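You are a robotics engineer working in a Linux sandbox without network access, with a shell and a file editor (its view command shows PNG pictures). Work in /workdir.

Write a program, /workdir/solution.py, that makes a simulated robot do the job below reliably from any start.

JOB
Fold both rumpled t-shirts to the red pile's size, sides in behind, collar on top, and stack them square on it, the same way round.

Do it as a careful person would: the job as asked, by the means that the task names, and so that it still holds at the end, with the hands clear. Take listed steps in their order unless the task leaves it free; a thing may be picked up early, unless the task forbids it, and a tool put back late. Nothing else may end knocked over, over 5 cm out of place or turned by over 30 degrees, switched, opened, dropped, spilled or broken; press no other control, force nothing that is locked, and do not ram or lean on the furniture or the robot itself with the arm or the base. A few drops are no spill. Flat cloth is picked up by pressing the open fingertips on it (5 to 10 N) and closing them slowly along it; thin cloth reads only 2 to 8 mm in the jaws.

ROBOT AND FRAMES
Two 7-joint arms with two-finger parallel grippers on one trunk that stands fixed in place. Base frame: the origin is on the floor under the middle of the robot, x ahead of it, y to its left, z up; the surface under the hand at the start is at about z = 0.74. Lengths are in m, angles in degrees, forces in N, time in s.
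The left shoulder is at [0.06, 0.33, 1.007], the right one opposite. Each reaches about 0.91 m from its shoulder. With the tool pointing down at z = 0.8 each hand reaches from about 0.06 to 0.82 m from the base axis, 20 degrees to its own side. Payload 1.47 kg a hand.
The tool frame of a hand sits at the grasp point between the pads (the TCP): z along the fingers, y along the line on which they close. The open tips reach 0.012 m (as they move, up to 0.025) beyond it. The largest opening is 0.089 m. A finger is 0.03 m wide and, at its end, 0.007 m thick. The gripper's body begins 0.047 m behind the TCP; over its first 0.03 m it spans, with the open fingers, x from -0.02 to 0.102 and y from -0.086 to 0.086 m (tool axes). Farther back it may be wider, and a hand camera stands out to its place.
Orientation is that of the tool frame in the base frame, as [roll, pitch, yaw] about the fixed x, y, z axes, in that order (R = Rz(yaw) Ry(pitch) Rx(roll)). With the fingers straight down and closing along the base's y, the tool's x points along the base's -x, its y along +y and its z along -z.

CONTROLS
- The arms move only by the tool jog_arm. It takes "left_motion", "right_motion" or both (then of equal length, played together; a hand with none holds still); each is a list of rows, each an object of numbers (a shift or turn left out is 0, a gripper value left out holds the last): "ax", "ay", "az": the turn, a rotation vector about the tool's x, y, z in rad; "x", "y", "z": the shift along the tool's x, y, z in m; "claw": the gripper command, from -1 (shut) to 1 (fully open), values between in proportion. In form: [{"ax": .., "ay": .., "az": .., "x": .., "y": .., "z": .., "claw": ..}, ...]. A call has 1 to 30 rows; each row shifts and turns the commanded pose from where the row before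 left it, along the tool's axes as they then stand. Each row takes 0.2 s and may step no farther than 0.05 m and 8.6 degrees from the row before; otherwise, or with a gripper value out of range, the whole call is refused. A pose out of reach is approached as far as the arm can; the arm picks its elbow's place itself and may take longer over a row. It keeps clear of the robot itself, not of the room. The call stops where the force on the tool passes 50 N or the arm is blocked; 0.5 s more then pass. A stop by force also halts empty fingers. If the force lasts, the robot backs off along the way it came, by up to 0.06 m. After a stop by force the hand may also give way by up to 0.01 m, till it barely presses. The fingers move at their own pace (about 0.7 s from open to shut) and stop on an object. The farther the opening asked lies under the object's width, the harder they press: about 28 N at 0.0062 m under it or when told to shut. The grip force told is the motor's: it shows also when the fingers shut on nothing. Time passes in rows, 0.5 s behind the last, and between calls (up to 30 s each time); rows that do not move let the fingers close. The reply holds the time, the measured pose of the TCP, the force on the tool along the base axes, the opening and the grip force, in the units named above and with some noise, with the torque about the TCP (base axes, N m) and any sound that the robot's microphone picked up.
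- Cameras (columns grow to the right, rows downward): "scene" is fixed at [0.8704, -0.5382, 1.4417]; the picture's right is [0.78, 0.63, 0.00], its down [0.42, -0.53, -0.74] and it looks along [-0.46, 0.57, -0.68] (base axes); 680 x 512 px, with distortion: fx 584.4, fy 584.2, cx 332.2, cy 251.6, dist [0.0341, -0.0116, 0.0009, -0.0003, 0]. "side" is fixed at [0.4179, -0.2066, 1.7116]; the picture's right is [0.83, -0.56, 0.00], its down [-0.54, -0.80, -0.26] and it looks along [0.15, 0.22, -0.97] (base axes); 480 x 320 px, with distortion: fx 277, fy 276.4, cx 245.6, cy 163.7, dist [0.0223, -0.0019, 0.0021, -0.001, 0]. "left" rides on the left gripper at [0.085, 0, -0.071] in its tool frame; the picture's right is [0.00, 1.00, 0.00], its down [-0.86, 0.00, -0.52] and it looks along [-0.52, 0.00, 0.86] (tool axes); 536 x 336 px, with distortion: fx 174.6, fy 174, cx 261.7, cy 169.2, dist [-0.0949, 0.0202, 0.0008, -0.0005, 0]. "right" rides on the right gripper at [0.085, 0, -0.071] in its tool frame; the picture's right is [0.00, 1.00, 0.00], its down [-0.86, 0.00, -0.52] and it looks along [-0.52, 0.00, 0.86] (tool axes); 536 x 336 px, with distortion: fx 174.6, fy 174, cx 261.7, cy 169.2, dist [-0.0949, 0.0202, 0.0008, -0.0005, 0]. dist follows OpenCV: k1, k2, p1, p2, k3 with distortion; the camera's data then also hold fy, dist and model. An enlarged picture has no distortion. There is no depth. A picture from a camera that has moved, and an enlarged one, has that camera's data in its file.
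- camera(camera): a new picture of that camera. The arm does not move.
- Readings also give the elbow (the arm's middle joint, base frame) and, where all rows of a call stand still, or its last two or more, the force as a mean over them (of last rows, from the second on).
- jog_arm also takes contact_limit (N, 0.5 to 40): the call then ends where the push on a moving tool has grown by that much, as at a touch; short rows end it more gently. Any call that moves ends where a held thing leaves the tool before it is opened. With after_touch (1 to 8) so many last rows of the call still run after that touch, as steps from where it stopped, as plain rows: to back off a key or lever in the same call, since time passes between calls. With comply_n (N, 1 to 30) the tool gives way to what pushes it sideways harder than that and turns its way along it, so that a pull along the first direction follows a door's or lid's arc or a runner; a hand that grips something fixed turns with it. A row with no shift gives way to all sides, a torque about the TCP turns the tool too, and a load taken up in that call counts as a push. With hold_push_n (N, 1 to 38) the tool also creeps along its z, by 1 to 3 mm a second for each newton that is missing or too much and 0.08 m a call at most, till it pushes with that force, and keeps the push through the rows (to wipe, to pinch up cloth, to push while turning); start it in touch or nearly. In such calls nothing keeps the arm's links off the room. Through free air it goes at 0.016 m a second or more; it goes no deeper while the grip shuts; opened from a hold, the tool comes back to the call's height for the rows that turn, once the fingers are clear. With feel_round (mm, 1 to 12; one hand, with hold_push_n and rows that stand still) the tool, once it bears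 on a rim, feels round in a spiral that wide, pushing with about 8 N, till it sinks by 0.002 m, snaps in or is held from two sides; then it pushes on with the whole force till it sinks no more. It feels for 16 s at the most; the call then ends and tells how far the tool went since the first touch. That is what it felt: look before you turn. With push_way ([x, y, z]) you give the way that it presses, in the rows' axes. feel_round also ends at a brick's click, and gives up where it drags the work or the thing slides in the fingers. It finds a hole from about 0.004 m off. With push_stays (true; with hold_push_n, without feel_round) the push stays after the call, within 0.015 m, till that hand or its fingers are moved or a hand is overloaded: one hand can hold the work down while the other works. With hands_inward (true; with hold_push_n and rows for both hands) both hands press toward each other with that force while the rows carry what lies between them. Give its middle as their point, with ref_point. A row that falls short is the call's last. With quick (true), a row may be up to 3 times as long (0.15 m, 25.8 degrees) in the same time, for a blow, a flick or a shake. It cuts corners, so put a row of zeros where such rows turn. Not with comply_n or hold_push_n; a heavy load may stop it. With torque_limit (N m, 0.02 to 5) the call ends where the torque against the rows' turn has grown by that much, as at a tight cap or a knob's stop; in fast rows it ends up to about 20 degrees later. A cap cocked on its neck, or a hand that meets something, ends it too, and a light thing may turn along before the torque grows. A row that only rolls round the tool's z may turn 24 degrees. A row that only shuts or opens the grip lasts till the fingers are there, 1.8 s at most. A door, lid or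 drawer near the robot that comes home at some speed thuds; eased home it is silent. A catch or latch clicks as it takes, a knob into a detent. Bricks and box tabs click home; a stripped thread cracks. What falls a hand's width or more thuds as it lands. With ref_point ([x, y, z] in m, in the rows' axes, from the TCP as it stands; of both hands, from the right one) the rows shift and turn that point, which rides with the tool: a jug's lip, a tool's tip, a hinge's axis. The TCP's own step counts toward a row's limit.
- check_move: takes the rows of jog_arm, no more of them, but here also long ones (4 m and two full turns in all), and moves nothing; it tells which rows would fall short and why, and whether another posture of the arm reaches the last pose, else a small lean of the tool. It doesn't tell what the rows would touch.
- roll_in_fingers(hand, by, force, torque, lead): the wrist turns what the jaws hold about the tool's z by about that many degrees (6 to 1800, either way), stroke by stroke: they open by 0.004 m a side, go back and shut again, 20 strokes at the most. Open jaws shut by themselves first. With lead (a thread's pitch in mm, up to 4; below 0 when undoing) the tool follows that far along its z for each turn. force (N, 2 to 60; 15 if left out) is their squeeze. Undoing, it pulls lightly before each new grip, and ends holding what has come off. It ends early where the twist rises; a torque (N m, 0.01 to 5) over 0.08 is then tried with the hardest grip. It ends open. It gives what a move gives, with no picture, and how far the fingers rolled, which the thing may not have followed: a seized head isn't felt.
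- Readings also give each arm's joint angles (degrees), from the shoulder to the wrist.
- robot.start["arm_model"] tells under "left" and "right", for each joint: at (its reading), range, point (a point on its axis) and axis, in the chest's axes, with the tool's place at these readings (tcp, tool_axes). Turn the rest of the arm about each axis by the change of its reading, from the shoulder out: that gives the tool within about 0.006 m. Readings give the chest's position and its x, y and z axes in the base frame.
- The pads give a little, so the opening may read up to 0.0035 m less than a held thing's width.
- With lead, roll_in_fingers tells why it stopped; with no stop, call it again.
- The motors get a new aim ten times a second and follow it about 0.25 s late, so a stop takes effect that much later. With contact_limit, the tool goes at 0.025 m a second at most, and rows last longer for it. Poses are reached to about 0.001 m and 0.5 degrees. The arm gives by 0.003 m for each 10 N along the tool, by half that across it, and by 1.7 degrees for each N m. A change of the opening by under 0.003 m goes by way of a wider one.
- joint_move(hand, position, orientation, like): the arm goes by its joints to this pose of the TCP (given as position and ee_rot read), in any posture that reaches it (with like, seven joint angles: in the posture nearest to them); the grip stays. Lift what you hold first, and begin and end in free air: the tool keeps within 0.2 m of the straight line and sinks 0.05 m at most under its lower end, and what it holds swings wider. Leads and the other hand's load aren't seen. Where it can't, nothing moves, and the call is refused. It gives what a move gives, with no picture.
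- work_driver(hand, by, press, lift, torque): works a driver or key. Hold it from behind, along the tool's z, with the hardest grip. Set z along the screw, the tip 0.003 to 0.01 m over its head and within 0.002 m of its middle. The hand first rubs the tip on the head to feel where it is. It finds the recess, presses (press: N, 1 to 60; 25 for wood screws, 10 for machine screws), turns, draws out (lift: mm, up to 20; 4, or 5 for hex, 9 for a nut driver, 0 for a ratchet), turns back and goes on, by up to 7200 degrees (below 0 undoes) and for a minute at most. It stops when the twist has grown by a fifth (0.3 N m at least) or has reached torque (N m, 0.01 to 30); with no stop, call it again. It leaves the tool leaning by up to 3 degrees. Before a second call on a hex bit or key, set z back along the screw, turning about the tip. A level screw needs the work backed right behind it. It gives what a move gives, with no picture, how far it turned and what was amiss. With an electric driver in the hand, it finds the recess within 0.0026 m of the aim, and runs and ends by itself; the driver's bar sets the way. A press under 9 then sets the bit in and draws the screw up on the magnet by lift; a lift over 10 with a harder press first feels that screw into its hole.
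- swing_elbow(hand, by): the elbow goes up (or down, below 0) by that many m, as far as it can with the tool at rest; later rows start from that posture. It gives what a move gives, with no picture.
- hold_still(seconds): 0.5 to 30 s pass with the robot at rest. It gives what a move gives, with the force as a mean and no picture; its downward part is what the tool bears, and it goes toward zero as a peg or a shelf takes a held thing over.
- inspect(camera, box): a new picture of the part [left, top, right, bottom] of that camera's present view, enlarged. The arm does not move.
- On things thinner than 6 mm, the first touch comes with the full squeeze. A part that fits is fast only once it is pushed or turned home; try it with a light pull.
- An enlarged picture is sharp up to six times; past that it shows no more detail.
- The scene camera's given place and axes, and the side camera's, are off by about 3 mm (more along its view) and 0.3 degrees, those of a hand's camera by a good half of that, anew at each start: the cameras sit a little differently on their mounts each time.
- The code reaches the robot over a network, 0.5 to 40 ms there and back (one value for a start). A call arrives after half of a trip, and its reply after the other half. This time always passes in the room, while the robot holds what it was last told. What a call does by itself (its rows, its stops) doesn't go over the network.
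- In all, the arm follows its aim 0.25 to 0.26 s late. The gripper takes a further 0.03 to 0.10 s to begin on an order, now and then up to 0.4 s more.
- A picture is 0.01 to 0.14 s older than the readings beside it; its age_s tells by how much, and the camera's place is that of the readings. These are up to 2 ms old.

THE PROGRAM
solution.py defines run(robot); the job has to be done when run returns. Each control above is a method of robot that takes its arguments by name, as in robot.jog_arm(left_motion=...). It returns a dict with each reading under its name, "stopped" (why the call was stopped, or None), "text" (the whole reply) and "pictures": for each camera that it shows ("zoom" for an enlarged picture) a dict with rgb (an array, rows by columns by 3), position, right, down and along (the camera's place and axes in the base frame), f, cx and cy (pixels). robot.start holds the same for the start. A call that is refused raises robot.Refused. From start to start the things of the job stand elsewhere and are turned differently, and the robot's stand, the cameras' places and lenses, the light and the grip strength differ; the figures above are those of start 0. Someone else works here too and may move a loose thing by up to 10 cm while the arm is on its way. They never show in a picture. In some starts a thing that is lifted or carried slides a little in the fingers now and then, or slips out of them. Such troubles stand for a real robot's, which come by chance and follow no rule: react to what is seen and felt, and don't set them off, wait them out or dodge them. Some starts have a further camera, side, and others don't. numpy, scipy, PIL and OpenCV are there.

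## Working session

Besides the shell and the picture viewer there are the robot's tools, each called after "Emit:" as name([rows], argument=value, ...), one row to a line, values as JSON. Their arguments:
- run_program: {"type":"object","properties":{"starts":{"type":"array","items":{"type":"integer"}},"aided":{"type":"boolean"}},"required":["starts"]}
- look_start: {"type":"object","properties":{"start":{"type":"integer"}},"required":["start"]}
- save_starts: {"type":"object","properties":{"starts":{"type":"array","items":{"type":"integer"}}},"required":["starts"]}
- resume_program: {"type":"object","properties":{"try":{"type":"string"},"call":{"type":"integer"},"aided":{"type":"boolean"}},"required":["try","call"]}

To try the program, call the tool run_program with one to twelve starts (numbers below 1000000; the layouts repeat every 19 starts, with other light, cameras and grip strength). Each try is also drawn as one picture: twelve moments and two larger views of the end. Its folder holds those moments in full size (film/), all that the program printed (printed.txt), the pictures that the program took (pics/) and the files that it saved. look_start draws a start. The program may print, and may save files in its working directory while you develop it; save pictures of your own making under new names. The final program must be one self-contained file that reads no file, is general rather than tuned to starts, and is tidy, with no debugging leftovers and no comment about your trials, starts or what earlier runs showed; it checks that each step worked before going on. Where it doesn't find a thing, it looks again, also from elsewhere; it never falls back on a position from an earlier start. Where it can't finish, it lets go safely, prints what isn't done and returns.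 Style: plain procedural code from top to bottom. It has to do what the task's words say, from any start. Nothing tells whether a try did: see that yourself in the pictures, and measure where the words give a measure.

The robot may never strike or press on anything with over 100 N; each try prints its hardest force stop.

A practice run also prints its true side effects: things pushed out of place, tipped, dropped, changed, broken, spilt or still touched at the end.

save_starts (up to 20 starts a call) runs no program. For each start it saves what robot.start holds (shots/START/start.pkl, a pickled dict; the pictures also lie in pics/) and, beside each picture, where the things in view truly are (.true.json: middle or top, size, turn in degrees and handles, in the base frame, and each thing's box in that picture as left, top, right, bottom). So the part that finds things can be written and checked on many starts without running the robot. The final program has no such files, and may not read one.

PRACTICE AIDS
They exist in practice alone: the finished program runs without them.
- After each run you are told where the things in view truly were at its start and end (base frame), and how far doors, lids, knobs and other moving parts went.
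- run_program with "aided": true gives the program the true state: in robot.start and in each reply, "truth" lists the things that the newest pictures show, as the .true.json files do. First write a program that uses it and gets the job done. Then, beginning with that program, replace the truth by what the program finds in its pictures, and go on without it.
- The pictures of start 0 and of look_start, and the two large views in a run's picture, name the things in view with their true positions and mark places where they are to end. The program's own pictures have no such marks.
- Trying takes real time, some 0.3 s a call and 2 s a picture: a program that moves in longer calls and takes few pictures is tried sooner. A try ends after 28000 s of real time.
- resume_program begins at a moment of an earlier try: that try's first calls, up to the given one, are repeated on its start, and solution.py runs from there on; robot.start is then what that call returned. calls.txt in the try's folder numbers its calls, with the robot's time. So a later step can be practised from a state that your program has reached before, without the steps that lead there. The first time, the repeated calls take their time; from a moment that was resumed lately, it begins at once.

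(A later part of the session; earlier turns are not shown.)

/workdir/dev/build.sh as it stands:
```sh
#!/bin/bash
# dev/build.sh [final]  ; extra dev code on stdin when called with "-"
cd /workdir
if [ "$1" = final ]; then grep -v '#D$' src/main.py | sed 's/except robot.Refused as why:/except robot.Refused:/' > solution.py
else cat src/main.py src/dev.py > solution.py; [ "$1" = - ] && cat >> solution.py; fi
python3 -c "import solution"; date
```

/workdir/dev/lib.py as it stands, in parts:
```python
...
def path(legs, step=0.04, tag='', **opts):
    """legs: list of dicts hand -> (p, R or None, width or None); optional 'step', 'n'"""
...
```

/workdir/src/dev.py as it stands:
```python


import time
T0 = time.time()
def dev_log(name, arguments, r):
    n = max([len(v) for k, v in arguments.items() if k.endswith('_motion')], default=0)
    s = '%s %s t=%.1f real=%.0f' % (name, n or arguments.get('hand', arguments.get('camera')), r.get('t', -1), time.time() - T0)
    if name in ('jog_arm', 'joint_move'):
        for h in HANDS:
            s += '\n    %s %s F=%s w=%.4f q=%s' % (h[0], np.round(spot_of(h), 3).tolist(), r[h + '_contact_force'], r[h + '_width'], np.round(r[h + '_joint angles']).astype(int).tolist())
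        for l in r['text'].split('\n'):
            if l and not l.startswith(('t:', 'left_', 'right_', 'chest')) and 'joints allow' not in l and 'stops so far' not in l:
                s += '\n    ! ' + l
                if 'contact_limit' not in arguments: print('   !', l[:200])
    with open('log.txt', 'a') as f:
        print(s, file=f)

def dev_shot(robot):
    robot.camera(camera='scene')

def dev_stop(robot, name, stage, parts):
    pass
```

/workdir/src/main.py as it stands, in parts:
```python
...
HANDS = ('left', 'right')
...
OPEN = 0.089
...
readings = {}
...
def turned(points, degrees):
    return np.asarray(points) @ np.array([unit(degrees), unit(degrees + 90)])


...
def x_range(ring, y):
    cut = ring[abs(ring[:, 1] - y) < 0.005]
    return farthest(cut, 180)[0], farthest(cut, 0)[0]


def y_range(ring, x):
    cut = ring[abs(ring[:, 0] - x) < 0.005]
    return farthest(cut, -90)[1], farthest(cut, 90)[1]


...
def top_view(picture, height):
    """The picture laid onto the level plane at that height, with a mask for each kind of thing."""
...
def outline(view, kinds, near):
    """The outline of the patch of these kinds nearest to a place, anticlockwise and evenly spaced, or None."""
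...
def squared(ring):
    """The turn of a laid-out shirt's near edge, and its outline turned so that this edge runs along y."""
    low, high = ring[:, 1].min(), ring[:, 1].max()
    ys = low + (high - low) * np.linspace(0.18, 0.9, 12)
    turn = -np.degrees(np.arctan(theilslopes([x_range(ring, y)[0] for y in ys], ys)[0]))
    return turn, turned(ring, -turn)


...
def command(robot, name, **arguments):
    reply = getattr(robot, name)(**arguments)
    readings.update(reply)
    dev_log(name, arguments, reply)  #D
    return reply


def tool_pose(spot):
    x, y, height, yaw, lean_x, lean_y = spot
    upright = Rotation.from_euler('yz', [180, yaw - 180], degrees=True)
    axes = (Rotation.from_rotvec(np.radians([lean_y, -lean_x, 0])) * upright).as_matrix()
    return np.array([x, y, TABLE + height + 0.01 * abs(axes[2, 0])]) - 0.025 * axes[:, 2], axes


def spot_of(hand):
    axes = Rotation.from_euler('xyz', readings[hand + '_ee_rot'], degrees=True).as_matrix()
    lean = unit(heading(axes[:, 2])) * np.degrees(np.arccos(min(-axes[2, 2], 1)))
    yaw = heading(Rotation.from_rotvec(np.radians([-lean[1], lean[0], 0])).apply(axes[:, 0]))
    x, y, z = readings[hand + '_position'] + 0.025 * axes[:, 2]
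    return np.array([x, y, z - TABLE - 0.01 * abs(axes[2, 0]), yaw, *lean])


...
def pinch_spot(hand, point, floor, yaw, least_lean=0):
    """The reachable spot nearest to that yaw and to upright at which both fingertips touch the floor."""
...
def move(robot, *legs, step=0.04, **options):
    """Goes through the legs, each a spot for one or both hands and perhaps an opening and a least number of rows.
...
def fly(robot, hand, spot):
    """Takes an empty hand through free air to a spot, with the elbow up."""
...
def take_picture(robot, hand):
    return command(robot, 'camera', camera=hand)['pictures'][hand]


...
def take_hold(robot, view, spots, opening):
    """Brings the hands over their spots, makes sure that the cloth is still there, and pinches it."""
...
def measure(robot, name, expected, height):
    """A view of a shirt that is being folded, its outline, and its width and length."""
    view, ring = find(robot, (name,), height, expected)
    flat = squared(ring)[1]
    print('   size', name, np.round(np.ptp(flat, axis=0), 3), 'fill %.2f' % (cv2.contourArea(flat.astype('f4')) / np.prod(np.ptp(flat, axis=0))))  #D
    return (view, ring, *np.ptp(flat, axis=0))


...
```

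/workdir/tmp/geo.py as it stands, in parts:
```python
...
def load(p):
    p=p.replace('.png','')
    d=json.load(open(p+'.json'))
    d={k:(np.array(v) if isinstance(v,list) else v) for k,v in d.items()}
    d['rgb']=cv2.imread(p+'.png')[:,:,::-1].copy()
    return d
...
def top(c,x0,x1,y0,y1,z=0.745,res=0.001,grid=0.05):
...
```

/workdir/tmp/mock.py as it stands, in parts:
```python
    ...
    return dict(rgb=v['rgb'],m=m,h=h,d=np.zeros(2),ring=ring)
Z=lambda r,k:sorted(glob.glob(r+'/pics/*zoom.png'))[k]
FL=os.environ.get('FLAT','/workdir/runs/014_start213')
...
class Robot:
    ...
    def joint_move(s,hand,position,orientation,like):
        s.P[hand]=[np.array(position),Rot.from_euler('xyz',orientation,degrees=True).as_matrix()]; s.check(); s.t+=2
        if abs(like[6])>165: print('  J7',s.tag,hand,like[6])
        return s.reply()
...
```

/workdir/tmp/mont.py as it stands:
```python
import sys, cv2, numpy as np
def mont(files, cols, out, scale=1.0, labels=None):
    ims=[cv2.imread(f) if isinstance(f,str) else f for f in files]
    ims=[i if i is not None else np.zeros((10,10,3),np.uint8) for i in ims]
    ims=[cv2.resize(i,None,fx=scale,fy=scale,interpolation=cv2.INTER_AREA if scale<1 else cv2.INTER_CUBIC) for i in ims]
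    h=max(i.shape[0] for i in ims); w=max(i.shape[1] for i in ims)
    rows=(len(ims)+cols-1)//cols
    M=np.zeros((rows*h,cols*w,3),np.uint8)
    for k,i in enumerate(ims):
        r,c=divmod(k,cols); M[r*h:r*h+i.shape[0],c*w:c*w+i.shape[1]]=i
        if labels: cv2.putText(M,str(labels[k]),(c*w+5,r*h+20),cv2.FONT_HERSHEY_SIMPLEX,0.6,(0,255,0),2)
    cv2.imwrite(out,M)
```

Emit:
run_program(starts=[4], aided=true)

```text
start 4: the program ran to its end; ended at 69 s after 47 calls; force stops 0; side effects: none; picture: runs/017_start4/film.png
truly, at the start (base frame, m): yellow t-shirt middle [0.532, 0.259, 0.753]; cream t-shirt middle [0.557, -0.258, 0.751]; sample basket middle [0.547, 0.279, 0.765], turned -85.0 degrees
truly, at the end (base frame, m): yellow t-shirt middle [0.532, 0.259, 0.753]; cream t-shirt middle [0.521, -0.411, 0.752]; sample basket middle [0.547, 0.279, 0.765], turned -85.0 degrees; folded red t-shirt middle [0.473, -0.593, 0.771], turned -95.0 degrees; folded red t-shirt middle [0.471, -0.594, 0.75], turned -96.0 degrees
start [('folded red t-shirt', [0.516, -0.575, 0.771], -89.0, [0.189, 0.229, 0.021]), ('folded red t-shirt', [0.515, -0.583, 0.75], -91.0, [0.189, 0.229, 0.021])]
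touch at [ 5.15892423e-01 -7.13258802e-01 -1.16566756e-02  9.01000000e+01
 -1.74532837e-02  9.99998477e+00] [0.5, -1.1, 0.1]
   [ 5.164e-01 -6.334e-01 -7.300e-03  9.010e+01 -1.750e-02  1.000e+01] [0.4, 0.0, 0.0]
   [ 5.154e-01 -5.547e-01 -7.600e-03  9.000e+01 -0.000e+00  1.000e+01] [-0.6, -0.2, -1.3]
   [ 5.158e-01 -4.743e-01 -6.800e-03  9.010e+01 -1.730e-02  9.900e+00] [-0.2, -0.6, -0.2]
after 1 10 [('folded red t-shirt', [0.511, -0.368, 0.771], -87.0, [0.189, 0.229, 0.021]), ('folded red t-shirt', [0.513, -0.369, 0.75], -89.0, [0.189, 0.229, 0.021])]
touch at [ 5.12799292e-01 -2.33568547e-01 -3.80936260e-03  8.97174528e+01
 -1.65492226e-03 -1.98002423e+01] [-0.6, -0.9, 3.0]
   [ 5.12200e-01 -3.12800e-01  4.00000e-04  9.00345e+01  2.04000e-01
 -1.95999e+01] [0.9, 0.3, 1.0]
   [ 5.12200e-01 -3.94000e-01  8.00000e-04  9.00649e+01 -1.69300e-01
 -1.99002e+01] [0.2, 0.4, -0.2]
   [ 5.11800e-01 -4.72500e-01  8.00000e-04  9.00647e+01 -1.69200e-01
 -2.00002e+01] [0.2, 0.2, 0.0]
after -1 20 [('folded red t-shirt', [0.498, -0.585, 0.771], -96.0, [0.189, 0.229, 0.021]), ('folded red t-shirt', [0.496, -0.585, 0.75], -97.0, [0.189, 0.229, 0.021])]
touch at [ 4.973e-01 -7.201e-01 -1.270e-02  9.030e+01 -0.000e+00 -0.000e+00] [-0.4, -0.7, -0.9]
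   [ 4.97100e-01 -6.40300e-01 -8.70000e-03  9.02001e+01  1.00300e-01
 -9.97000e-02] [-0.3, -0.8, -0.3]
   [ 4.96900e-01 -5.60300e-01 -9.00000e-03  9.00003e+01 -1.00000e-01
  3.00000e-01] [-0.2, -0.4, 0.0]
   [ 4.95500e-01 -4.80800e-01 -8.70000e-03  9.01003e+01  2.00300e-01
 -1.99600e-01] [0.1, -0.7, 0.4]
after 1 0 [('folded red t-shirt', [0.484, -0.373, 0.771], -88.0, [0.189, 0.229, 0.021]), ('folded red t-shirt', [0.486, -0.373, 0.75], -89.0, [0.189, 0.229, 0.021])]
touch at [ 4.85136131e-01 -2.37098291e-01 -4.54698665e-03  8.99086609e+01
  8.32204445e-02 -9.90015023e+00] [-0.1, 0.3, 1.9]
   [ 4.85300e-01 -3.17500e-01  6.00000e-04  8.99913e+01 -1.00500e-01
 -1.00000e+01] [-0.5, 0.7, -0.1]
   [ 4.84200e-01 -3.98200e-01 -1.10000e-03  8.99825e+01 -2.01000e-01
 -1.00000e+01] [0.3, 1.2, 1.1]
   [ 4.84900e-01 -4.78000e-01 -9.00000e-04  8.99350e+01  3.84600e-01
 -1.00005e+01] [-0.1, 1.3, 1.0]
after -1 10 [('folded red t-shirt', [0.473, -0.593, 0.771], -95.0, [0.189, 0.229, 0.021]), ('folded red t-shirt', [0.471, -0.594, 0.75], -96.0, [0.189, 0.229, 0.021])]
```

```bash
cd /workdir && cat > dev/e_push2.py <<'E'

def truth(r, tag):
    print(tag, [(t.get('name')[:10], t.get('centre'), t.get('yaw')) for t in r['truth'] if 'basket' not in t.get('name', '') and 'yellow' not in t['name']])

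def run(robot):
    readings.update(robot.start)
    r = command(robot, 'camera', camera='right'); truth(r, 'start')
    c = [t['centre'] for t in r['truth'] if 'red' in t['name']][0]
    fly(robot, 'left', [0.66, 0.0, 0.12, -100, 0, -30])
    lean, h = 20, -0.003
    s = lambda y, height: [c[0] - 0.01, y, height, 94, 0, -lean]
    y0 = c[1] + 0.095 + 0.05
    fly(robot, 'right', s(y0, 0.2))
    move(robot, {'right': s(y0, 0.02)}, {'right': s(y0, h)})
    for k in range(5):
        try:
            move(robot, {'right': s(y0 - 0.053 * (k + 1), h)}, step=0.02)
        except Setback as e:
            print(e)
        print('  ', np.round(spot_of('right'), 4).tolist(), readings['right_contact_force'], readings['right_joint angles'])
        truth(command(robot, 'inspect', camera='scene', box=[0, 60, 300, 290]), 'k')
    r = command(robot, 'camera', camera='right'); truth(r, 'end')
E
dev/build.sh - < dev/e_push2.py
```

```text
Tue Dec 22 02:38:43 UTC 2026
```

Emit:
resume_program(try="015_start232", call=95, aided=true)

```text
start 232: the program ran to its end; ended at 174 s after 15 calls; force stops 2, the hardest at 50 N; side effects: sample pile was pushed out of place; sample pile is still touched; sample cream is still touched; picture: runs/018_start232/film.png
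truly, at the start (base frame, m): yellow t-shirt middle [0.532, 0.259, 0.753]; cream t-shirt middle [0.557, -0.258, 0.751]; sample basket middle [0.547, 0.279, 0.765], turned -85.0 degrees
truly, at the end (base frame, m): yellow t-shirt middle [0.532, 0.259, 0.753]; cream t-shirt middle [0.489, -0.55, 0.793]; folded red t-shirt middle [0.497, -0.527, 0.75], turned -90.0 degrees; folded red t-shirt middle [0.496, -0.553, 0.771], turned -89.0 degrees; sample basket middle [0.547, 0.279, 0.765], turned -85.0 degrees
start [('cream t-sh', [0.488, -0.333, 0.793], None), ('folded red', [0.495, -0.341, 0.771], -86.0)]
   [0.4849, -0.25, -0.0029, 94.1409, -0.0218, -19.6551] [0.1, 0.9, 0.3] [5.8, 19.7, 12.9, 129.2, -34.5, 43.5, -48.1]
k [('cream t-sh', [0.487, -0.343, 0.793], None), ('folded red', [0.496, -0.349, 0.75], -88.0), ('folded red', [0.494, -0.351, 0.771], -88.0)]
   [0.4871, -0.301, -0.001, 93.9531, 0.0395, -20.0469] [0.4, 3.1, 5.1] [1.8, 17.6, 10.2, 132.2, -36.3, 40.7, -52.4]
k [('cream t-sh', [0.487, -0.394, 0.793], None), ('folded red', [0.495, -0.398, 0.75], -90.0), ('folded red', [0.493, -0.402, 0.771], -90.0)]
   [0.4882, -0.3532, 0.0003, 94.0228, 0.4539, -20.1187] [1.0, 5.1, 10.3] [-2.6, 16.0, 7.1, 134.7, -38.6, 37.0, -57.1]
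k [('cream t-sh', [0.486, -0.446, 0.793], None), ('folded red', [0.494, -0.444, 0.75], -91.0), ('folded red', [0.493, -0.453, 0.771], -91.0)]
   ! stopped in row 3 (right hand): the force on the tool passed its limit at 50 N (the readings are from after the stop); the commanded pose is now the measured one
stopped in row 3 (right hand): the force on the tool passed its limit at 50 N (the readings are from after the stop); the commanded pose is now the measured one
   [0.4879, -0.37, 0.0018, 94.321, 0.5745, -20.3155] [0.0, 0.8, 4.2] [-3.8, 15.5, 6.1, 135.2, -39.3, 36.2, -58.8]
k [('cream t-sh', [0.486, -0.463, 0.793], None), ('folded red', [0.494, -0.458, 0.75], -91.0), ('folded red', [0.493, -0.47, 0.771], -90.0)]
   ! stopped in row 5 (right hand): the force on the tool passed its limit at 50 N (the readings are from after the stop); the commanded pose is now the measured one
stopped in row 5 (right hand): the force on the tool passed its limit at 50 N (the readings are from after the stop); the commanded pose is now the measured one
   [0.4904, -0.4525, 0.0064, 93.9969, 0.784, -19.4931] [-0.3, 1.0, 3.7] [-11.5, 15.2, 1.8, 135.4, -39.8, 31.4, -69.2]
k [('cream t-sh', [0.489, -0.55, 0.793], None), ('folded red', [0.497, -0.527, 0.75], -90.0), ('folded red', [0.496, -0.553, 0.771], -89.0)]
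end [('cream t-sh', [0.489, -0.55, 0.793], None), ('folded red', [0.497, -0.527, 0.75], -90.0), ('folded red', [0.496, -0.553, 0.771], -89.0)]
```

```bash
cd /workdir && python3 - <<'E'
import sys,glob; sys.path.insert(0,'tmp')
from geo import *
fs=sorted(glob.glob('runs/018_start232/pics/*.png'))
print(fs)
fs=[f for f in fs if 'zoom' in f][-5:]+[fs[-1]]
mont([cv2.resize(cv2.imread(f),(600,460)) for f in fs],3,'tmp/a.png',1,[f[-12:] for f in fs])
E
```

```text
['runs/018_start232/pics/118_zoom.png', 'runs/018_start232/pics/119_right.png', 'runs/018_start232/pics/125_zoom.png', 'runs/018_start232/pics/127_zoom.png', 'runs/018_start232/pics/129_zoom.png', 'runs/018_start232/pics/131_zoom.png', 'runs/018_start232/pics/133_zoom.png', 'runs/018_start232/pics/134_right.png']
```

View /workdir/tmp/a.png

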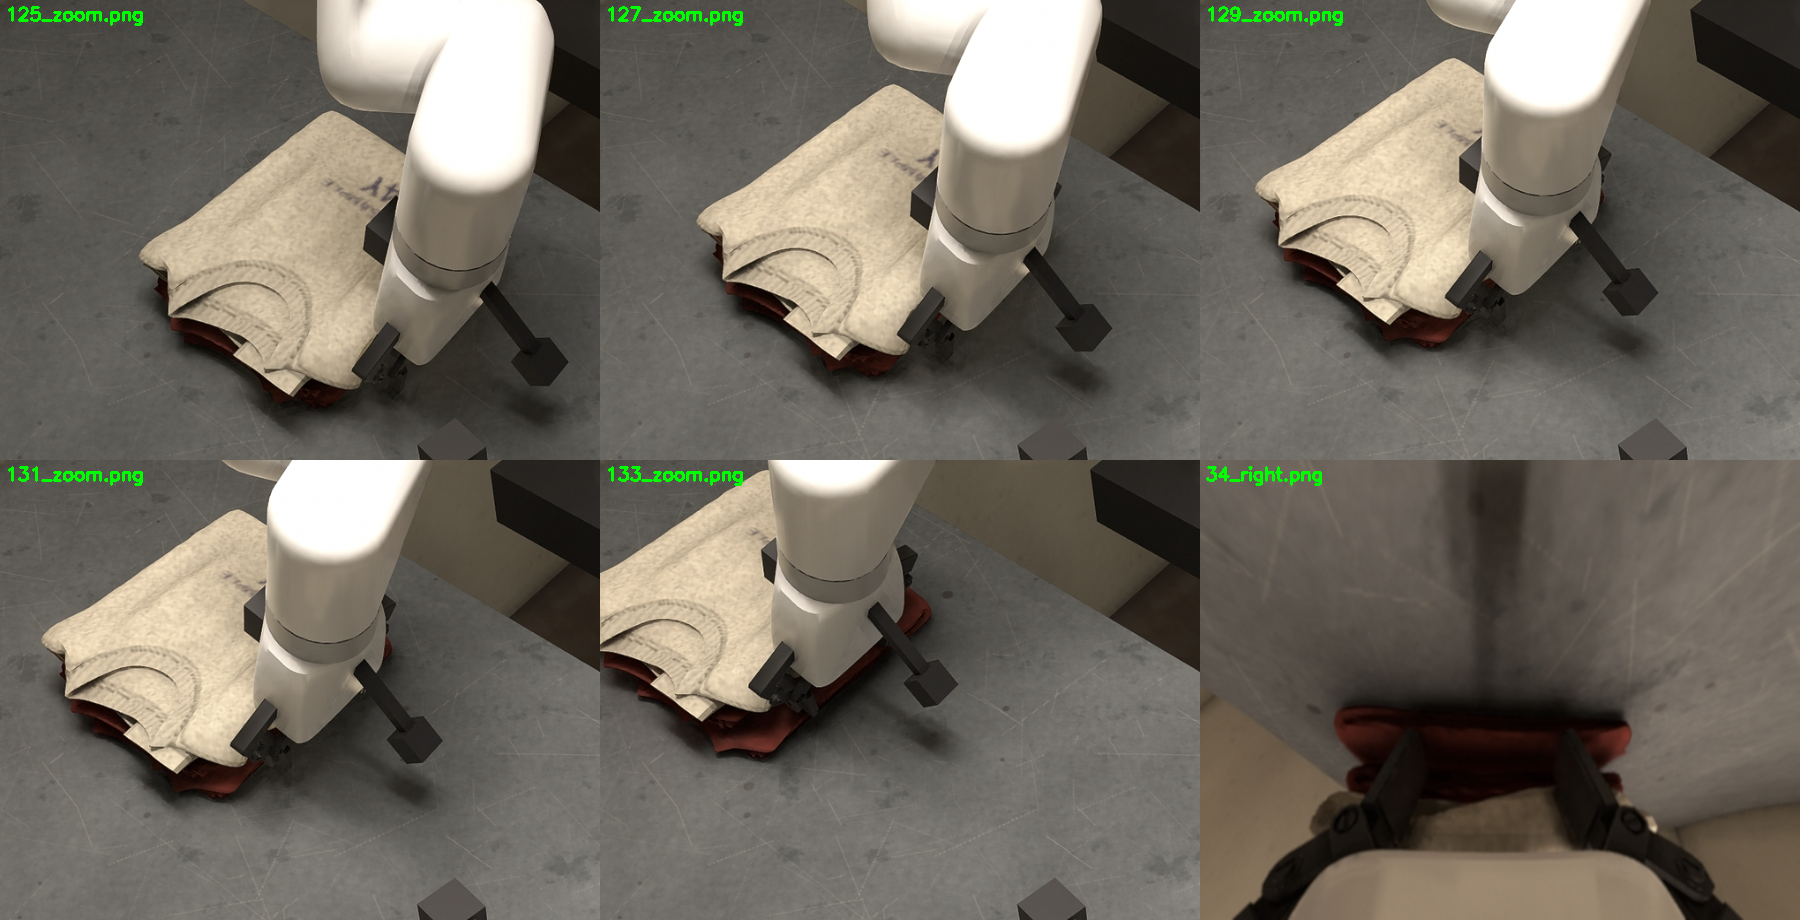

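```bash
cd /workdir && sed -i "s/lean, h = 20, -0.003/lean, h = 10, -0.0095/" dev/e_push2.py && dev/build.sh - < dev/e_push2.py
```

```text
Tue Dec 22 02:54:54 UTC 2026
```

Emit:
resume_program(try="015_start232", call=95, aided=true)

```text
start 232: the program ran to its end; ended at 174 s after 15 calls; force stops 0; side effects: sample cream is still touched; picture: runs/019_start232/film.png
truly, at the start (base frame, m): yellow t-shirt middle [0.532, 0.259, 0.753]; cream t-shirt middle [0.557, -0.258, 0.751]; sample basket middle [0.547, 0.279, 0.765], turned -85.0 degrees
truly, at the end (base frame, m): yellow t-shirt middle [0.532, 0.259, 0.753]; cream t-shirt middle [0.488, -0.561, 0.793]; folded red t-shirt middle [0.497, -0.565, 0.75], turned -89.0 degrees; folded red t-shirt middle [0.494, -0.568, 0.771], turned -88.0 degrees; sample basket middle [0.547, 0.279, 0.765], turned -85.0 degrees
start [('cream t-sh', [0.488, -0.333, 0.793], None), ('folded red', [0.495, -0.341, 0.771], -86.0)]
   [0.4851, -0.2507, -0.0096, 94.0328, -0.1154, -9.6323] [0.3, 1.1, -0.9] [3.4, 18.0, 10.2, 133.5, -23.2, 33.3, -60.9]
k [('cream t-sh', [0.487, -0.348, 0.793], None), ('folded red', [0.496, -0.354, 0.75], -89.0), ('folded red', [0.493, -0.356, 0.771], -88.0)]
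   [0.4852, -0.3033, -0.0098, 93.9205, -0.198, -10.1377] [0.4, -0.2, 0.3] [-1.0, 16.6, 7.7, 135.9, -24.1, 31.3, -66.5]
k [('cream t-sh', [0.487, -0.402, 0.793], None), ('folded red', [0.496, -0.406, 0.75], -89.0), ('folded red', [0.493, -0.409, 0.771], -89.0)]
   [0.4855, -0.3554, -0.0094, 94.0116, -0.2806, -10.145] [0.4, 0.0, 0.6] [-5.9, 15.9, 5.5, 137.0, -24.2, 29.5, -73.2]
k [('cream t-sh', [0.488, -0.454, 0.793], None), ('folded red', [0.497, -0.458, 0.75], -89.0), ('folded red', [0.495, -0.462, 0.771], -88.0)]
   [0.4858, -0.4066, -0.0098, 93.9571, 0.1824, -9.8109] [0.0, 1.2, -0.9] [-11.1, 16.1, 3.5, 137.3, -23.9, 27.1, -80.4]
k [('cream t-sh', [0.489, -0.506, 0.793], None), ('folded red', [0.498, -0.51, 0.75], -89.0), ('folded red', [0.495, -0.514, 0.771], -88.0)]
   [0.4842, -0.461, -0.009, 93.9486, 0.0821, -9.8178] [0.2, 0.9, 0.2] [-16.5, 17.0, 1.7, 136.1, -23.1, 26.1, -88.2]
k [('cream t-sh', [0.488, -0.561, 0.793], None), ('folded red', [0.497, -0.564, 0.75], -89.0), ('folded red', [0.494, -0.568, 0.771], -88.0)]
end [('cream t-sh', [0.488, -0.561, 0.793], None), ('folded red', [0.497, -0.565, 0.75], -89.0), ('folded red', [0.494, -0.568, 0.771], -88.0)]
```

```bash
cd /workdir && cat > tmp/last.py <<'E'
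import sys,glob; sys.path.insert(0,'/workdir/tmp')
from geo import *
# last.py RUN cols width [skip] : all pictures of a run, resized
fs=sorted(glob.glob('/workdir/runs/%s*/pics/*.png'%sys.argv[1]))[int(sys.argv[4]) if len(sys.argv)>4 else 0:]
w=int(sys.argv[3]); ims=[cv2.imread(f) for f in fs]
mont([cv2.resize(i,(w,int(w*i.shape[0]/i.shape[1])),interpolation=cv2.INTER_AREA) for i in ims],int(sys.argv[2]),'/workdir/tmp/a.png',1,[f.split('/')[-1][:-4] for f in fs])
E
python3 tmp/last.py 019 3 560 2
```

```text
(no output)
```

View /workdir/tmp/a.png

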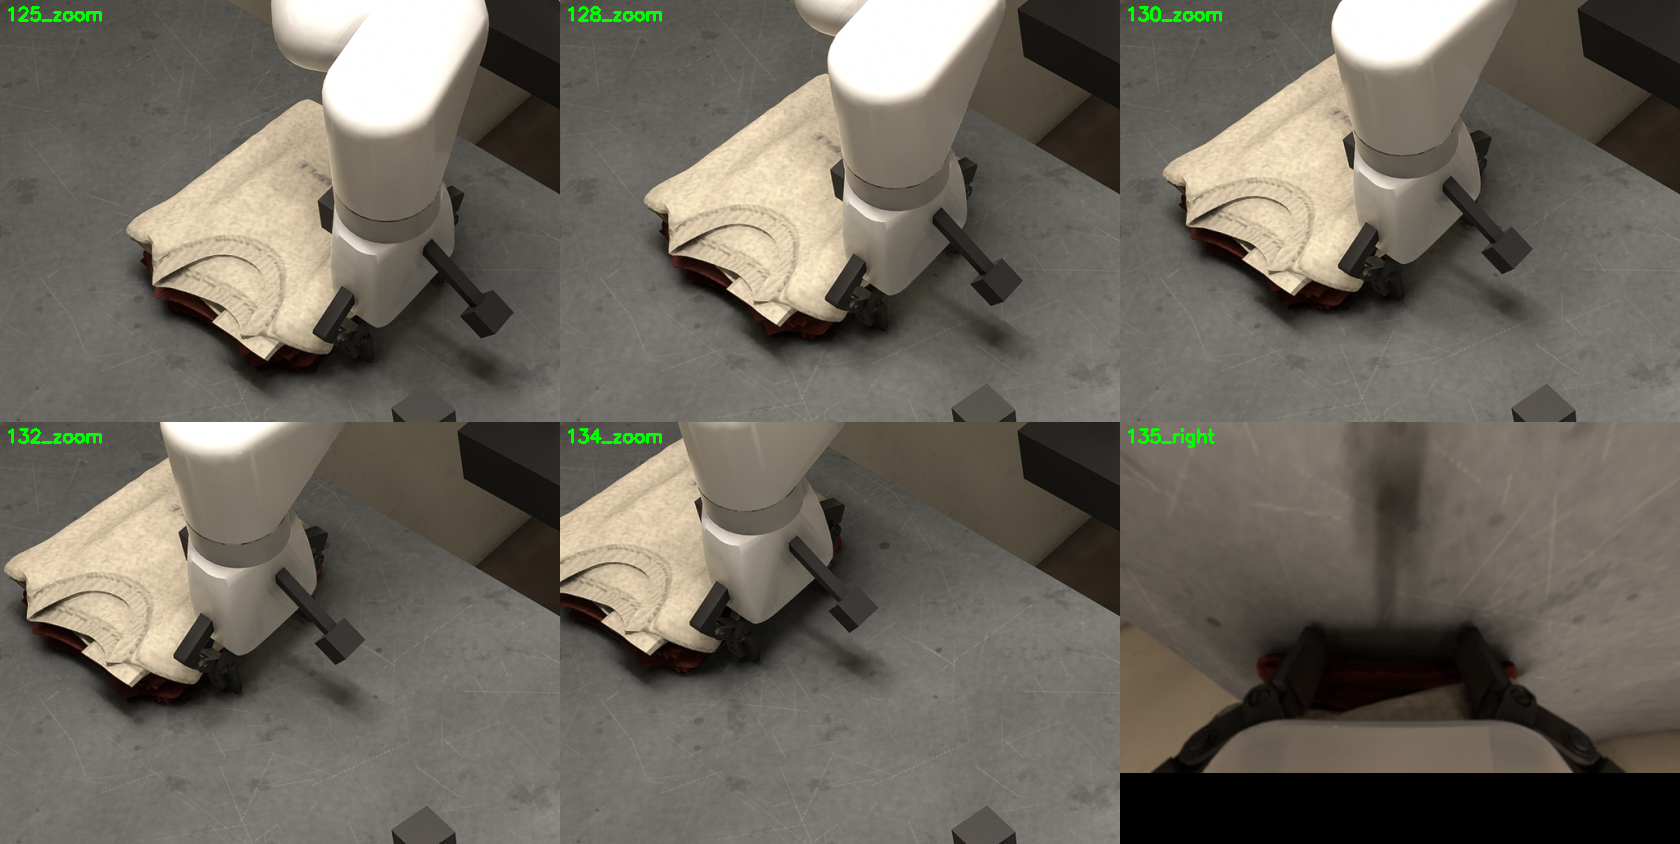

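```bash
cd /workdir && cat > dev/e_half.py <<'E'

def zoom(robot, box=(130, 60, 480, 330)):
    command(robot, 'inspect', camera='scene', box=list(box))

def run(robot):
    readings.update(robot.start)
    view = top_view(robot.start['pictures']['zoom'], 0.008)
    ring = outline(view, ('cream', 'yellow'), (0.5, -0.2))
    turn, flat = squared(ring)
    near, far = x_range(flat, flat[:, 1].min() + 0.06)
    starts = {'left': np.array([near + 0.018, y_range(flat, near + 0.022)[0] + 0.008]),
              'right': np.array([far - 0.018, y_range(flat, far - 0.022)[0] + 0.008])}
    near, far = x_range(flat, flat[:, 1].max() - 0.045)
    hem = min(y_range(flat, near + 0.02)[1], y_range(flat, far - 0.02)[1]) - 0.012
    ends = {'left': np.array([near + 0.018, hem]), 'right': np.array([far - 0.018, hem])}
    print(turn, starts, ends)
    take_hold(robot, view, {'left': pinch_spot('left', turned(starts['left'], turn), 0, turn - 45, 32),
                            'right': pinch_spot('right', turned(starts['right'], turn), 0, turn)}, 0.04)
    take_picture(robot, 'left'); take_picture(robot, 'right')
    def both(part, height, left_yaw, on=0.0, **more):
        left, right = (turned(starts[hand] + part * (ends[hand] - starts[hand]) + [0, on], turn) for hand in HANDS)
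        return dict(left=[*left, height, turn + left_yaw, 19, -25], right=[*right, height, turn, 0, -25 * min(1, 1.5 * part)], **more)
    for leg in (both(0.17, 0.12, -30), both(0.5, 0.17, 0), both(0.83, 0.11, 14), both(1, 0.022, 17)):
        move(robot, leg); zoom(robot)
    take_picture(robot, 'left'); take_picture(robot, 'right')
    move(robot, both(1, 0.023, 17, 0.004, opening=0.025, rows=2), both(1, 0.065, 17, 0.03),
         {'left': [0.42, hem + 0.13, 0.2, 0, 0, 0], 'right': [0.58, hem - 0.1, 0.2, 0, 0, 0], 'opening': OPEN})
    measure(robot, 'cream', (0.5, -0.1), 0.012)
E
dev/build.sh - < dev/e_half.py
```

```text
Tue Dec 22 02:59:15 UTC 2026
```

Emit:
resume_program(try="015_start232", call=58)

```text
start 232: the program ran to its end; ended at 122 s after 22 calls; force stops 0; side effects: none; picture: runs/020_start232/film.png
truly, at the start (base frame, m): yellow t-shirt middle [0.532, 0.259, 0.753]; cream t-shirt middle [0.557, -0.258, 0.751]; sample basket middle [0.547, 0.279, 0.765], turned -85.0 degrees
truly, at the end (base frame, m): yellow t-shirt middle [0.532, 0.259, 0.753]; cream t-shirt middle [0.49, -0.086, 0.754]; sample basket middle [0.547, 0.279, 0.765], turned -85.0 degrees
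-0.5874641021383442 {'left': array([ 0.42759277, -0.39199047]), 'right': array([ 0.57169985, -0.39636924])} {'left': array([0.4301009 , 0.01185376]), 'right': array([0.56819292, 0.01185376])}
   drift right [ 0.568 -0.402] [ 0.     -0.0015] match 0.90
   size cream [0.211 0.22 ] fill 0.85
```

```bash
cd /workdir && python3 tmp/last.py 020 4 480; cat runs/020*/log.txt
```

```text
joint_move right t=102.3 real=433
    l [0.501, 0.279, 0.29, -45.1, 0.141, -0.0] F=[-1.0, -0.1, -0.2] w=0.0891 q=[8, -7, -2, 110, 0, 77, -38]
    r [0.567, -0.402, 0.13, -0.701, -0.296, 0.304] F=[-0.3, 0.1, 0.4] w=0.0886 q=[13, 14, -23, 113, 7, 54, -12]
joint_move left t=104.5 real=434
    l [0.423, -0.398, 0.099, -45.543, 22.4, -22.573] F=[-0.5, -0.1, 0.2] w=0.0891 q=[67, 56, -3, 61, -16, 34, 31]
    r [0.568, -0.402, 0.131, -0.6, -0.101, -0.099] F=[-0.9, -1.1, -0.5] w=0.0886 q=[14, 14, -23, 114, 6, 54, -12]
camera right t=-1.0 real=435
jog_arm 6 t=106.4 real=441
    l [0.425, -0.399, 0.005, -45.471, 22.995, -23.249] F=[-0.7, 0.8, 5.2] w=0.0400 q=[68, 66, -5, 60, -17, 25, 35]
    r [0.57, -0.403, 0.003, -0.399, 0.203, 0.399] F=[-1.1, 0.4, 5.5] w=0.0399 q=[10, 27, -18, 118, 15, 36, -18]
jog_arm 1 t=107.6 real=452
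    l [0.426, -0.398, 0.005, -45.887, 22.291, -23.377] F=[1.6, 1.7, 7.2] w=0.0035 q=[67, 66, -4, 60, -17, 25, 34]
    r [0.569, -0.402, 0.004, -0.7, 0.399, -0.105] F=[-1.4, 2.4, 8.9] w=0.0027 q=[10, 27, -18, 118, 14, 36, -17]
camera left t=-1.0 real=454
camera right t=-1.0 real=455
jog_arm 4 t=109.8 real=472
    l [0.422, -0.327, 0.113, -30.663, 18.679, -24.398] F=[0.0, -1.1, 1.1] w=0.0033 q=[63, 40, -1, 87, -10, 23, 40]
    r [0.565, -0.335, 0.115, -0.777, -0.492, -6.694] F=[-0.4, 0.0, 0.2] w=0.0027 q=[24, 14, -23, 116, -2, 52, 4]
inspect scene t=-1.0 real=474
jog_arm 4 t=111.1 real=487
    l [0.425, -0.193, 0.169, -0.376, 18.764, -25.305] F=[0.6, 0.6, -0.1] w=0.0033 q=[59, 15, -4, 118, 0, 16, 55]
    r [0.567, -0.201, 0.17, -0.7, -0.228, -18.699] F=[0.3, 0.1, -0.6] w=0.0027 q=[40, 18, -20, 100, -12, 69, 26]
inspect scene t=-1.0 real=489
jog_arm 4 t=113.3 real=511
    l [0.431, -0.063, 0.113, 13.296, 19.08, -24.916] F=[1.4, 0.7, -0.4] w=0.0033 q=[44, 6, 6, 140, 25, 3, 38]
    r [0.569, -0.062, 0.112, -0.366, 0.15, -24.901] F=[-0.2, 0.1, -0.3] w=0.0027 q=[47, 39, -15, 79, -11, 78, 38]
inspect scene t=-1.0 real=513
jog_arm 3 t=115.2 real=532
    l [0.428, 0.008, 0.023, 16.439, 19.103, -24.845] F=[1.1, -0.4, 0.5] w=0.0033 q=[-10, 28, 60, 144, 56, -21, -3]
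    r [0.568, 0.006, 0.022, -0.366, 0.15, -24.901] F=[0.0, -1.0, 0.2] w=0.0027 q=[48, 56, -12, 65, -9, 77, 44]
inspect scene t=-1.0 real=534
camera left t=-1.0 real=536
camera right t=-1.0 real=537
jog_arm 9 t=118.4 real=552
    l [0.421, 0.143, 0.197, 0.3, -0.3, -0.002] F=[0.7, -0.9, 0.2] w=0.0887 q=[-33, -21, 55, 129, 19, 65, 12]
    r [0.58, -0.086, 0.198, -0.2, -0.0, -0.0] F=[-0.1, -0.6, -0.1] w=0.0889 q=[33, 21, -10, 91, 4, 69, 23]
joint_move left t=120.3 real=553
    l [0.5, 0.28, 0.289, -44.9, -0.071, 0.071] F=[-0.8, 0.2, -0.3] w=0.0887 q=[8, -7, -2, 110, 0, 77, -38]
    r [0.58, -0.087, 0.198, -0.2, -0.0, -0.0] F=[0.3, -0.4, -0.5] w=0.0889 q=[33, 21, -10, 91, 4, 69, 23]
joint_move right t=121.6 real=555
    l [0.5, 0.28, 0.289, -44.9, -0.071, 0.071] F=[-0.7, 0.0, 0.1] w=0.0887 q=[8, -7, -1, 110, 0, 77, -38]
    r [0.5, -0.098, 0.455, 0.22, 7.799, 0.328] F=[0.1, -0.3, -0.4] w=0.0889 q=[37, 5, -7, 70, -3, 98, 28]
camera right t=-1.0 real=556
inspect right t=-1.0 real=557
```

View /workdir/tmp/a.png

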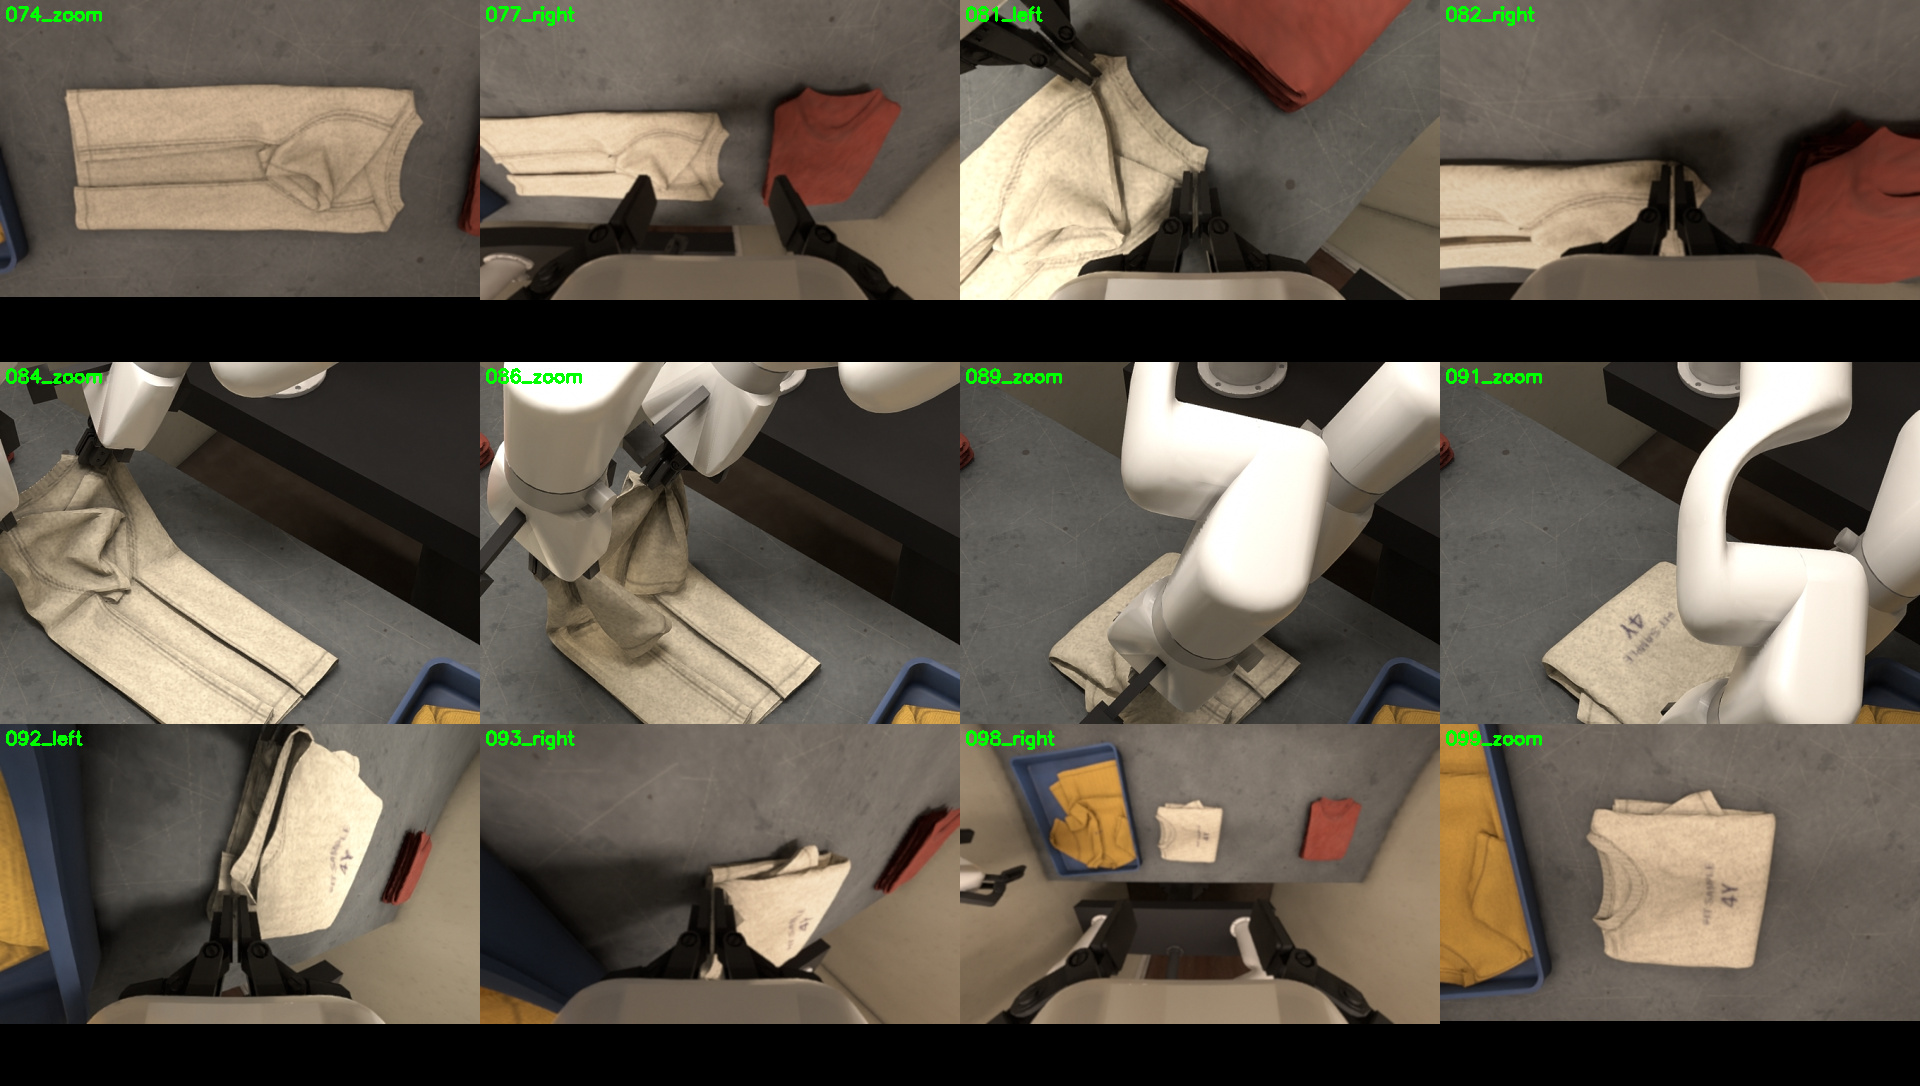

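```bash
cd /workdir && cat > dev/e_half.py <<'E'

def run(robot):
    readings.update(robot.start)
    view = top_view(robot.start['pictures']['zoom'], 0.008)
    ring = outline(view, ('cream', 'yellow'), (0.5, -0.2))
    turn, flat = squared(ring)
    near, far = x_range(flat, flat[:, 1].min() + 0.06)
    starts = {'left': np.array([near + 0.018, y_range(flat, near + 0.022)[0] + 0.008]),
              'right': np.array([far - 0.018, y_range(flat, far - 0.022)[0] + 0.008])}
    near, far = x_range(flat, flat[:, 1].max() - 0.045)
    hem = min(y_range(flat, near + 0.02)[1], y_range(flat, far - 0.02)[1]) - 0.012
    ends = {'left': np.array([near + 0.018, hem]), 'right': np.array([far - 0.018, hem])}
    take_hold(robot, view, {'left': pinch_spot('left', turned(starts['left'], turn), 0, turn - 45, 32),
                            'right': pinch_spot('right', turned(starts['right'], turn), 0, turn)}, 0.04)
    def both(part, height, left_yaw, on=0.0, **more):
        left, right = (turned(starts[hand] + part * (ends[hand] - starts[hand]) + [COMP, on], turn) for hand in HANDS)
        return dict(left=[*left, height, turn + left_yaw, 20 - 12 * part, -25 + 5 * part], right=[*right, height, turn, 0, -25 * min(1, 1.5 * part)], **more)
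    move(robot, both(0.1, H * 0.7, -35), both(0.3, H, -15), both(0.7, H, YAW), both(0.9, H * 0.6, YAW), both(1, 0.022, YAW),
         both(1, 0.023, YAW, 0.004, opening=0.025, rows=2), both(1, 0.065, YAW, 0.03),
         {'left': [0.44, hem + 0.13, 0.2, 0, 0, 0], 'right': [0.6, hem - 0.1, 0.2, 0, 0, 0], 'opening': OPEN})
    measure(robot, 'cream', (0.5, -0.1), 0.012)
E
(cat dev/e_half.py; echo "COMP, H, YAW = 0.013, 0.09, 10") | dev/build.sh -
cat > tmp/fin.py <<'E'
import sys,glob; sys.path.insert(0,'/workdir/tmp')
from geo import *
# fin.py "box" res cols z RUN RUN ... : last zoom of each run as a top view
box=eval(sys.argv[1]); res=float(sys.argv[2]); cols=int(sys.argv[3]); z=float(sys.argv[4])
ims=[];lab=[]
for a in sys.argv[5:]:
    for r in sorted(glob.glob('/workdir/runs/%s*'%a)):
        fs=sorted(glob.glob(r+'/pics/*zoom.png'))
        if fs: ims.append(top(load(fs[-1]),*box,z,res)); lab.append(r.split('/')[-1].replace('_start',':'))
mont(ims,cols,'/workdir/tmp/a.png',1,lab)
E
```

```text
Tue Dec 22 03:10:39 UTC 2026
```

Emit:
resume_program(try="015_start232", call=58)

```text
start 232: the program ran to its end; ended at 118 s after 10 calls; force stops 0; side effects: none; picture: runs/021_start232/film.png
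truly, at the start (base frame, m): yellow t-shirt middle [0.532, 0.259, 0.753]; cream t-shirt middle [0.557, -0.258, 0.751]; sample basket middle [0.547, 0.279, 0.765], turned -85.0 degrees
truly, at the end (base frame, m): yellow t-shirt middle [0.532, 0.259, 0.753]; cream t-shirt middle [0.495, -0.083, 0.752]; sample basket middle [0.547, 0.279, 0.765], turned -85.0 degrees
   drift right [ 0.567 -0.402] [ 0.     -0.0015] match 0.89
   size cream [0.192 0.213] fill 0.92
```

```bash
cd /workdir && (cat dev/e_half.py; echo "COMP, H, YAW = 0.013, 0.125, -20") | dev/build.sh -
```

```text
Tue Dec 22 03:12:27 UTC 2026
```

Emit:
resume_program(try="015_start232", call=58)

```text
start 232: the program crashed; ended at 114 s after 6 calls; force stops 1, the hardest at 64 N; side effects: none; picture: runs/022_start232/film.png
truly, at the start (base frame, m): yellow t-shirt middle [0.532, 0.259, 0.753]; cream t-shirt middle [0.557, -0.258, 0.751]; sample basket middle [0.547, 0.279, 0.765], turned -85.0 degrees
truly, at the end (base frame, m): yellow t-shirt middle [0.532, 0.259, 0.753]; cream t-shirt middle [0.491, -0.079, 0.753]; sample basket middle [0.547, 0.279, 0.765], turned -85.0 degrees
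   drift right [ 0.567 -0.402] [ 0.     -0.0015] match 0.89
   ! stopped in row 24 (right hand): the force on the tool passed its limit at 64 N (the readings are from after the stop) (hand on the other arm); the commanded pose is now the measured one
Traceback (most recent call last):
  File "solution.py", line 765, in run
    move(robot, both(0.1, H * 0.7, -35), both(0.3, H, -15), both(0.7, H, YAW), both(0.9, H * 0.6, YAW), both(1, 0.022, YAW),
    ~~~~^^^^^^^^^^^^^^^^^^^^^^^^^^^^^^^^^^^^^^^^^^^^^^^^^^^^^^^^^^^^^^^^^^^^^^^^^^^^^^^^^^^^^^^^^^^^^^^^^^^^^^^^^^^^^^^^^^^^
  File "solution.py", line 327, in move
    raise Setback(reply['stopped'])
<run_path>.Setback: stopped in row 24 (right hand): the force on the tool passed its limit at 64 N (the readings are from after the stop) (hand on the other arm); the commanded pose is now the measured one
```

```bash
cd /workdir && python3 tmp/fin.py "(0.37,0.66,-0.24,0.09)" 0.0007 3 0.755 020 021 022; grep -A3 "jog_arm 2" runs/02[12]*/log.txt
```

```text
runs/021_start232/log.txt:jog_arm 24 t=113.6 real=60
runs/021_start232/log.txt-    l [0.438, 0.144, 0.199, -0.003, -0.5, 0.8] F=[0.3, 1.1, -0.1] w=0.0887 q=[15, -8, 10, 126, 1, 63, 25]
runs/021_start232/log.txt-    r [0.598, -0.087, 0.193, -0.199, -0.301, -0.199] F=[0.3, -0.3, -0.3] w=0.0887 q=[34, 25, -12, 86, 6, 70, 21]
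runs/021_start232/log.txt-joint_move left t=115.6 real=62
--
runs/022_start232/log.txt:jog_arm 25 t=113.8 real=63
runs/022_start232/log.txt-    l [0.432, 0.055, 0.129, -21.143, 6.735, -7.284] F=[-8.2, 2.2, -0.5] w=0.0887 q=[18, -3, 17, 136, 5, 38, 11]
runs/022_start232/log.txt-    r [0.576, 0.016, 0.12, -1.515, -0.364, -17.597] F=[10.6, 5.3, 1.0] w=0.0887 q=[46, 47, -12, 62, -5, 82, 40]
runs/022_start232/log.txt-    ! stopped in row 24 (right hand): the force on the tool passed its limit at 64 N (the readings are from after the stop) (hand on the other arm); the commanded pose is now the measured one
```

View /workdir/tmp/a.png

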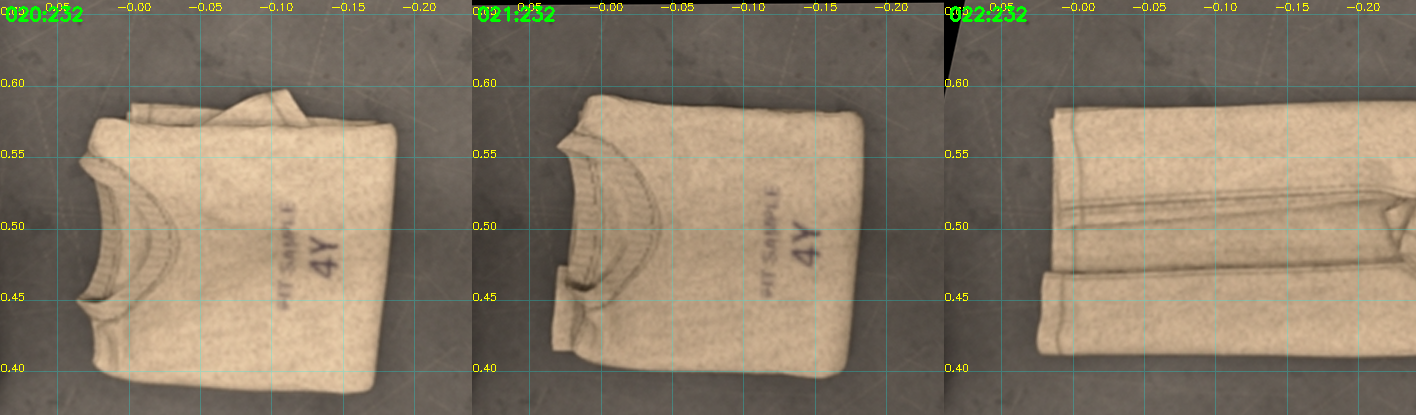

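```bash
cd /workdir && cat > dev/e_geo.py <<'E'

def run(robot):
    import json
    readings.update(robot.start)
    fly(robot, 'left', [0.35, 0.25, 0.3, 0, 0, 0])
    out = []
    for k, (ly, ry) in enumerate(((-90, 0), (-90, 90))):
        fly(robot, 'right', [0.5, -0.25, 0.2, ry, 0, 0])
        if k == 0:
            R = Rotation.from_euler('x', -59, degrees=True).as_matrix() @ tool_pose([0, 0, 0, -90, 0, 0])[1]
            robot.joint_move(hand='left', position=[0.5, 0.13, 0.97], orientation=Rotation.from_matrix(R).as_euler('xyz', degrees=True).tolist())
        r = command(robot, 'camera', camera='left')
        r = command(robot, 'inspect', camera='left', box=[150, 60, 380, 260])
        r = command(robot, 'camera', camera='scene')
        out.append([r['right_position'], r['right_ee_rot']])
    json.dump(out, open('poses.json', 'w'))
E
dev/build.sh - < dev/e_geo.py
```

```text
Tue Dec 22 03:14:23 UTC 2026
```

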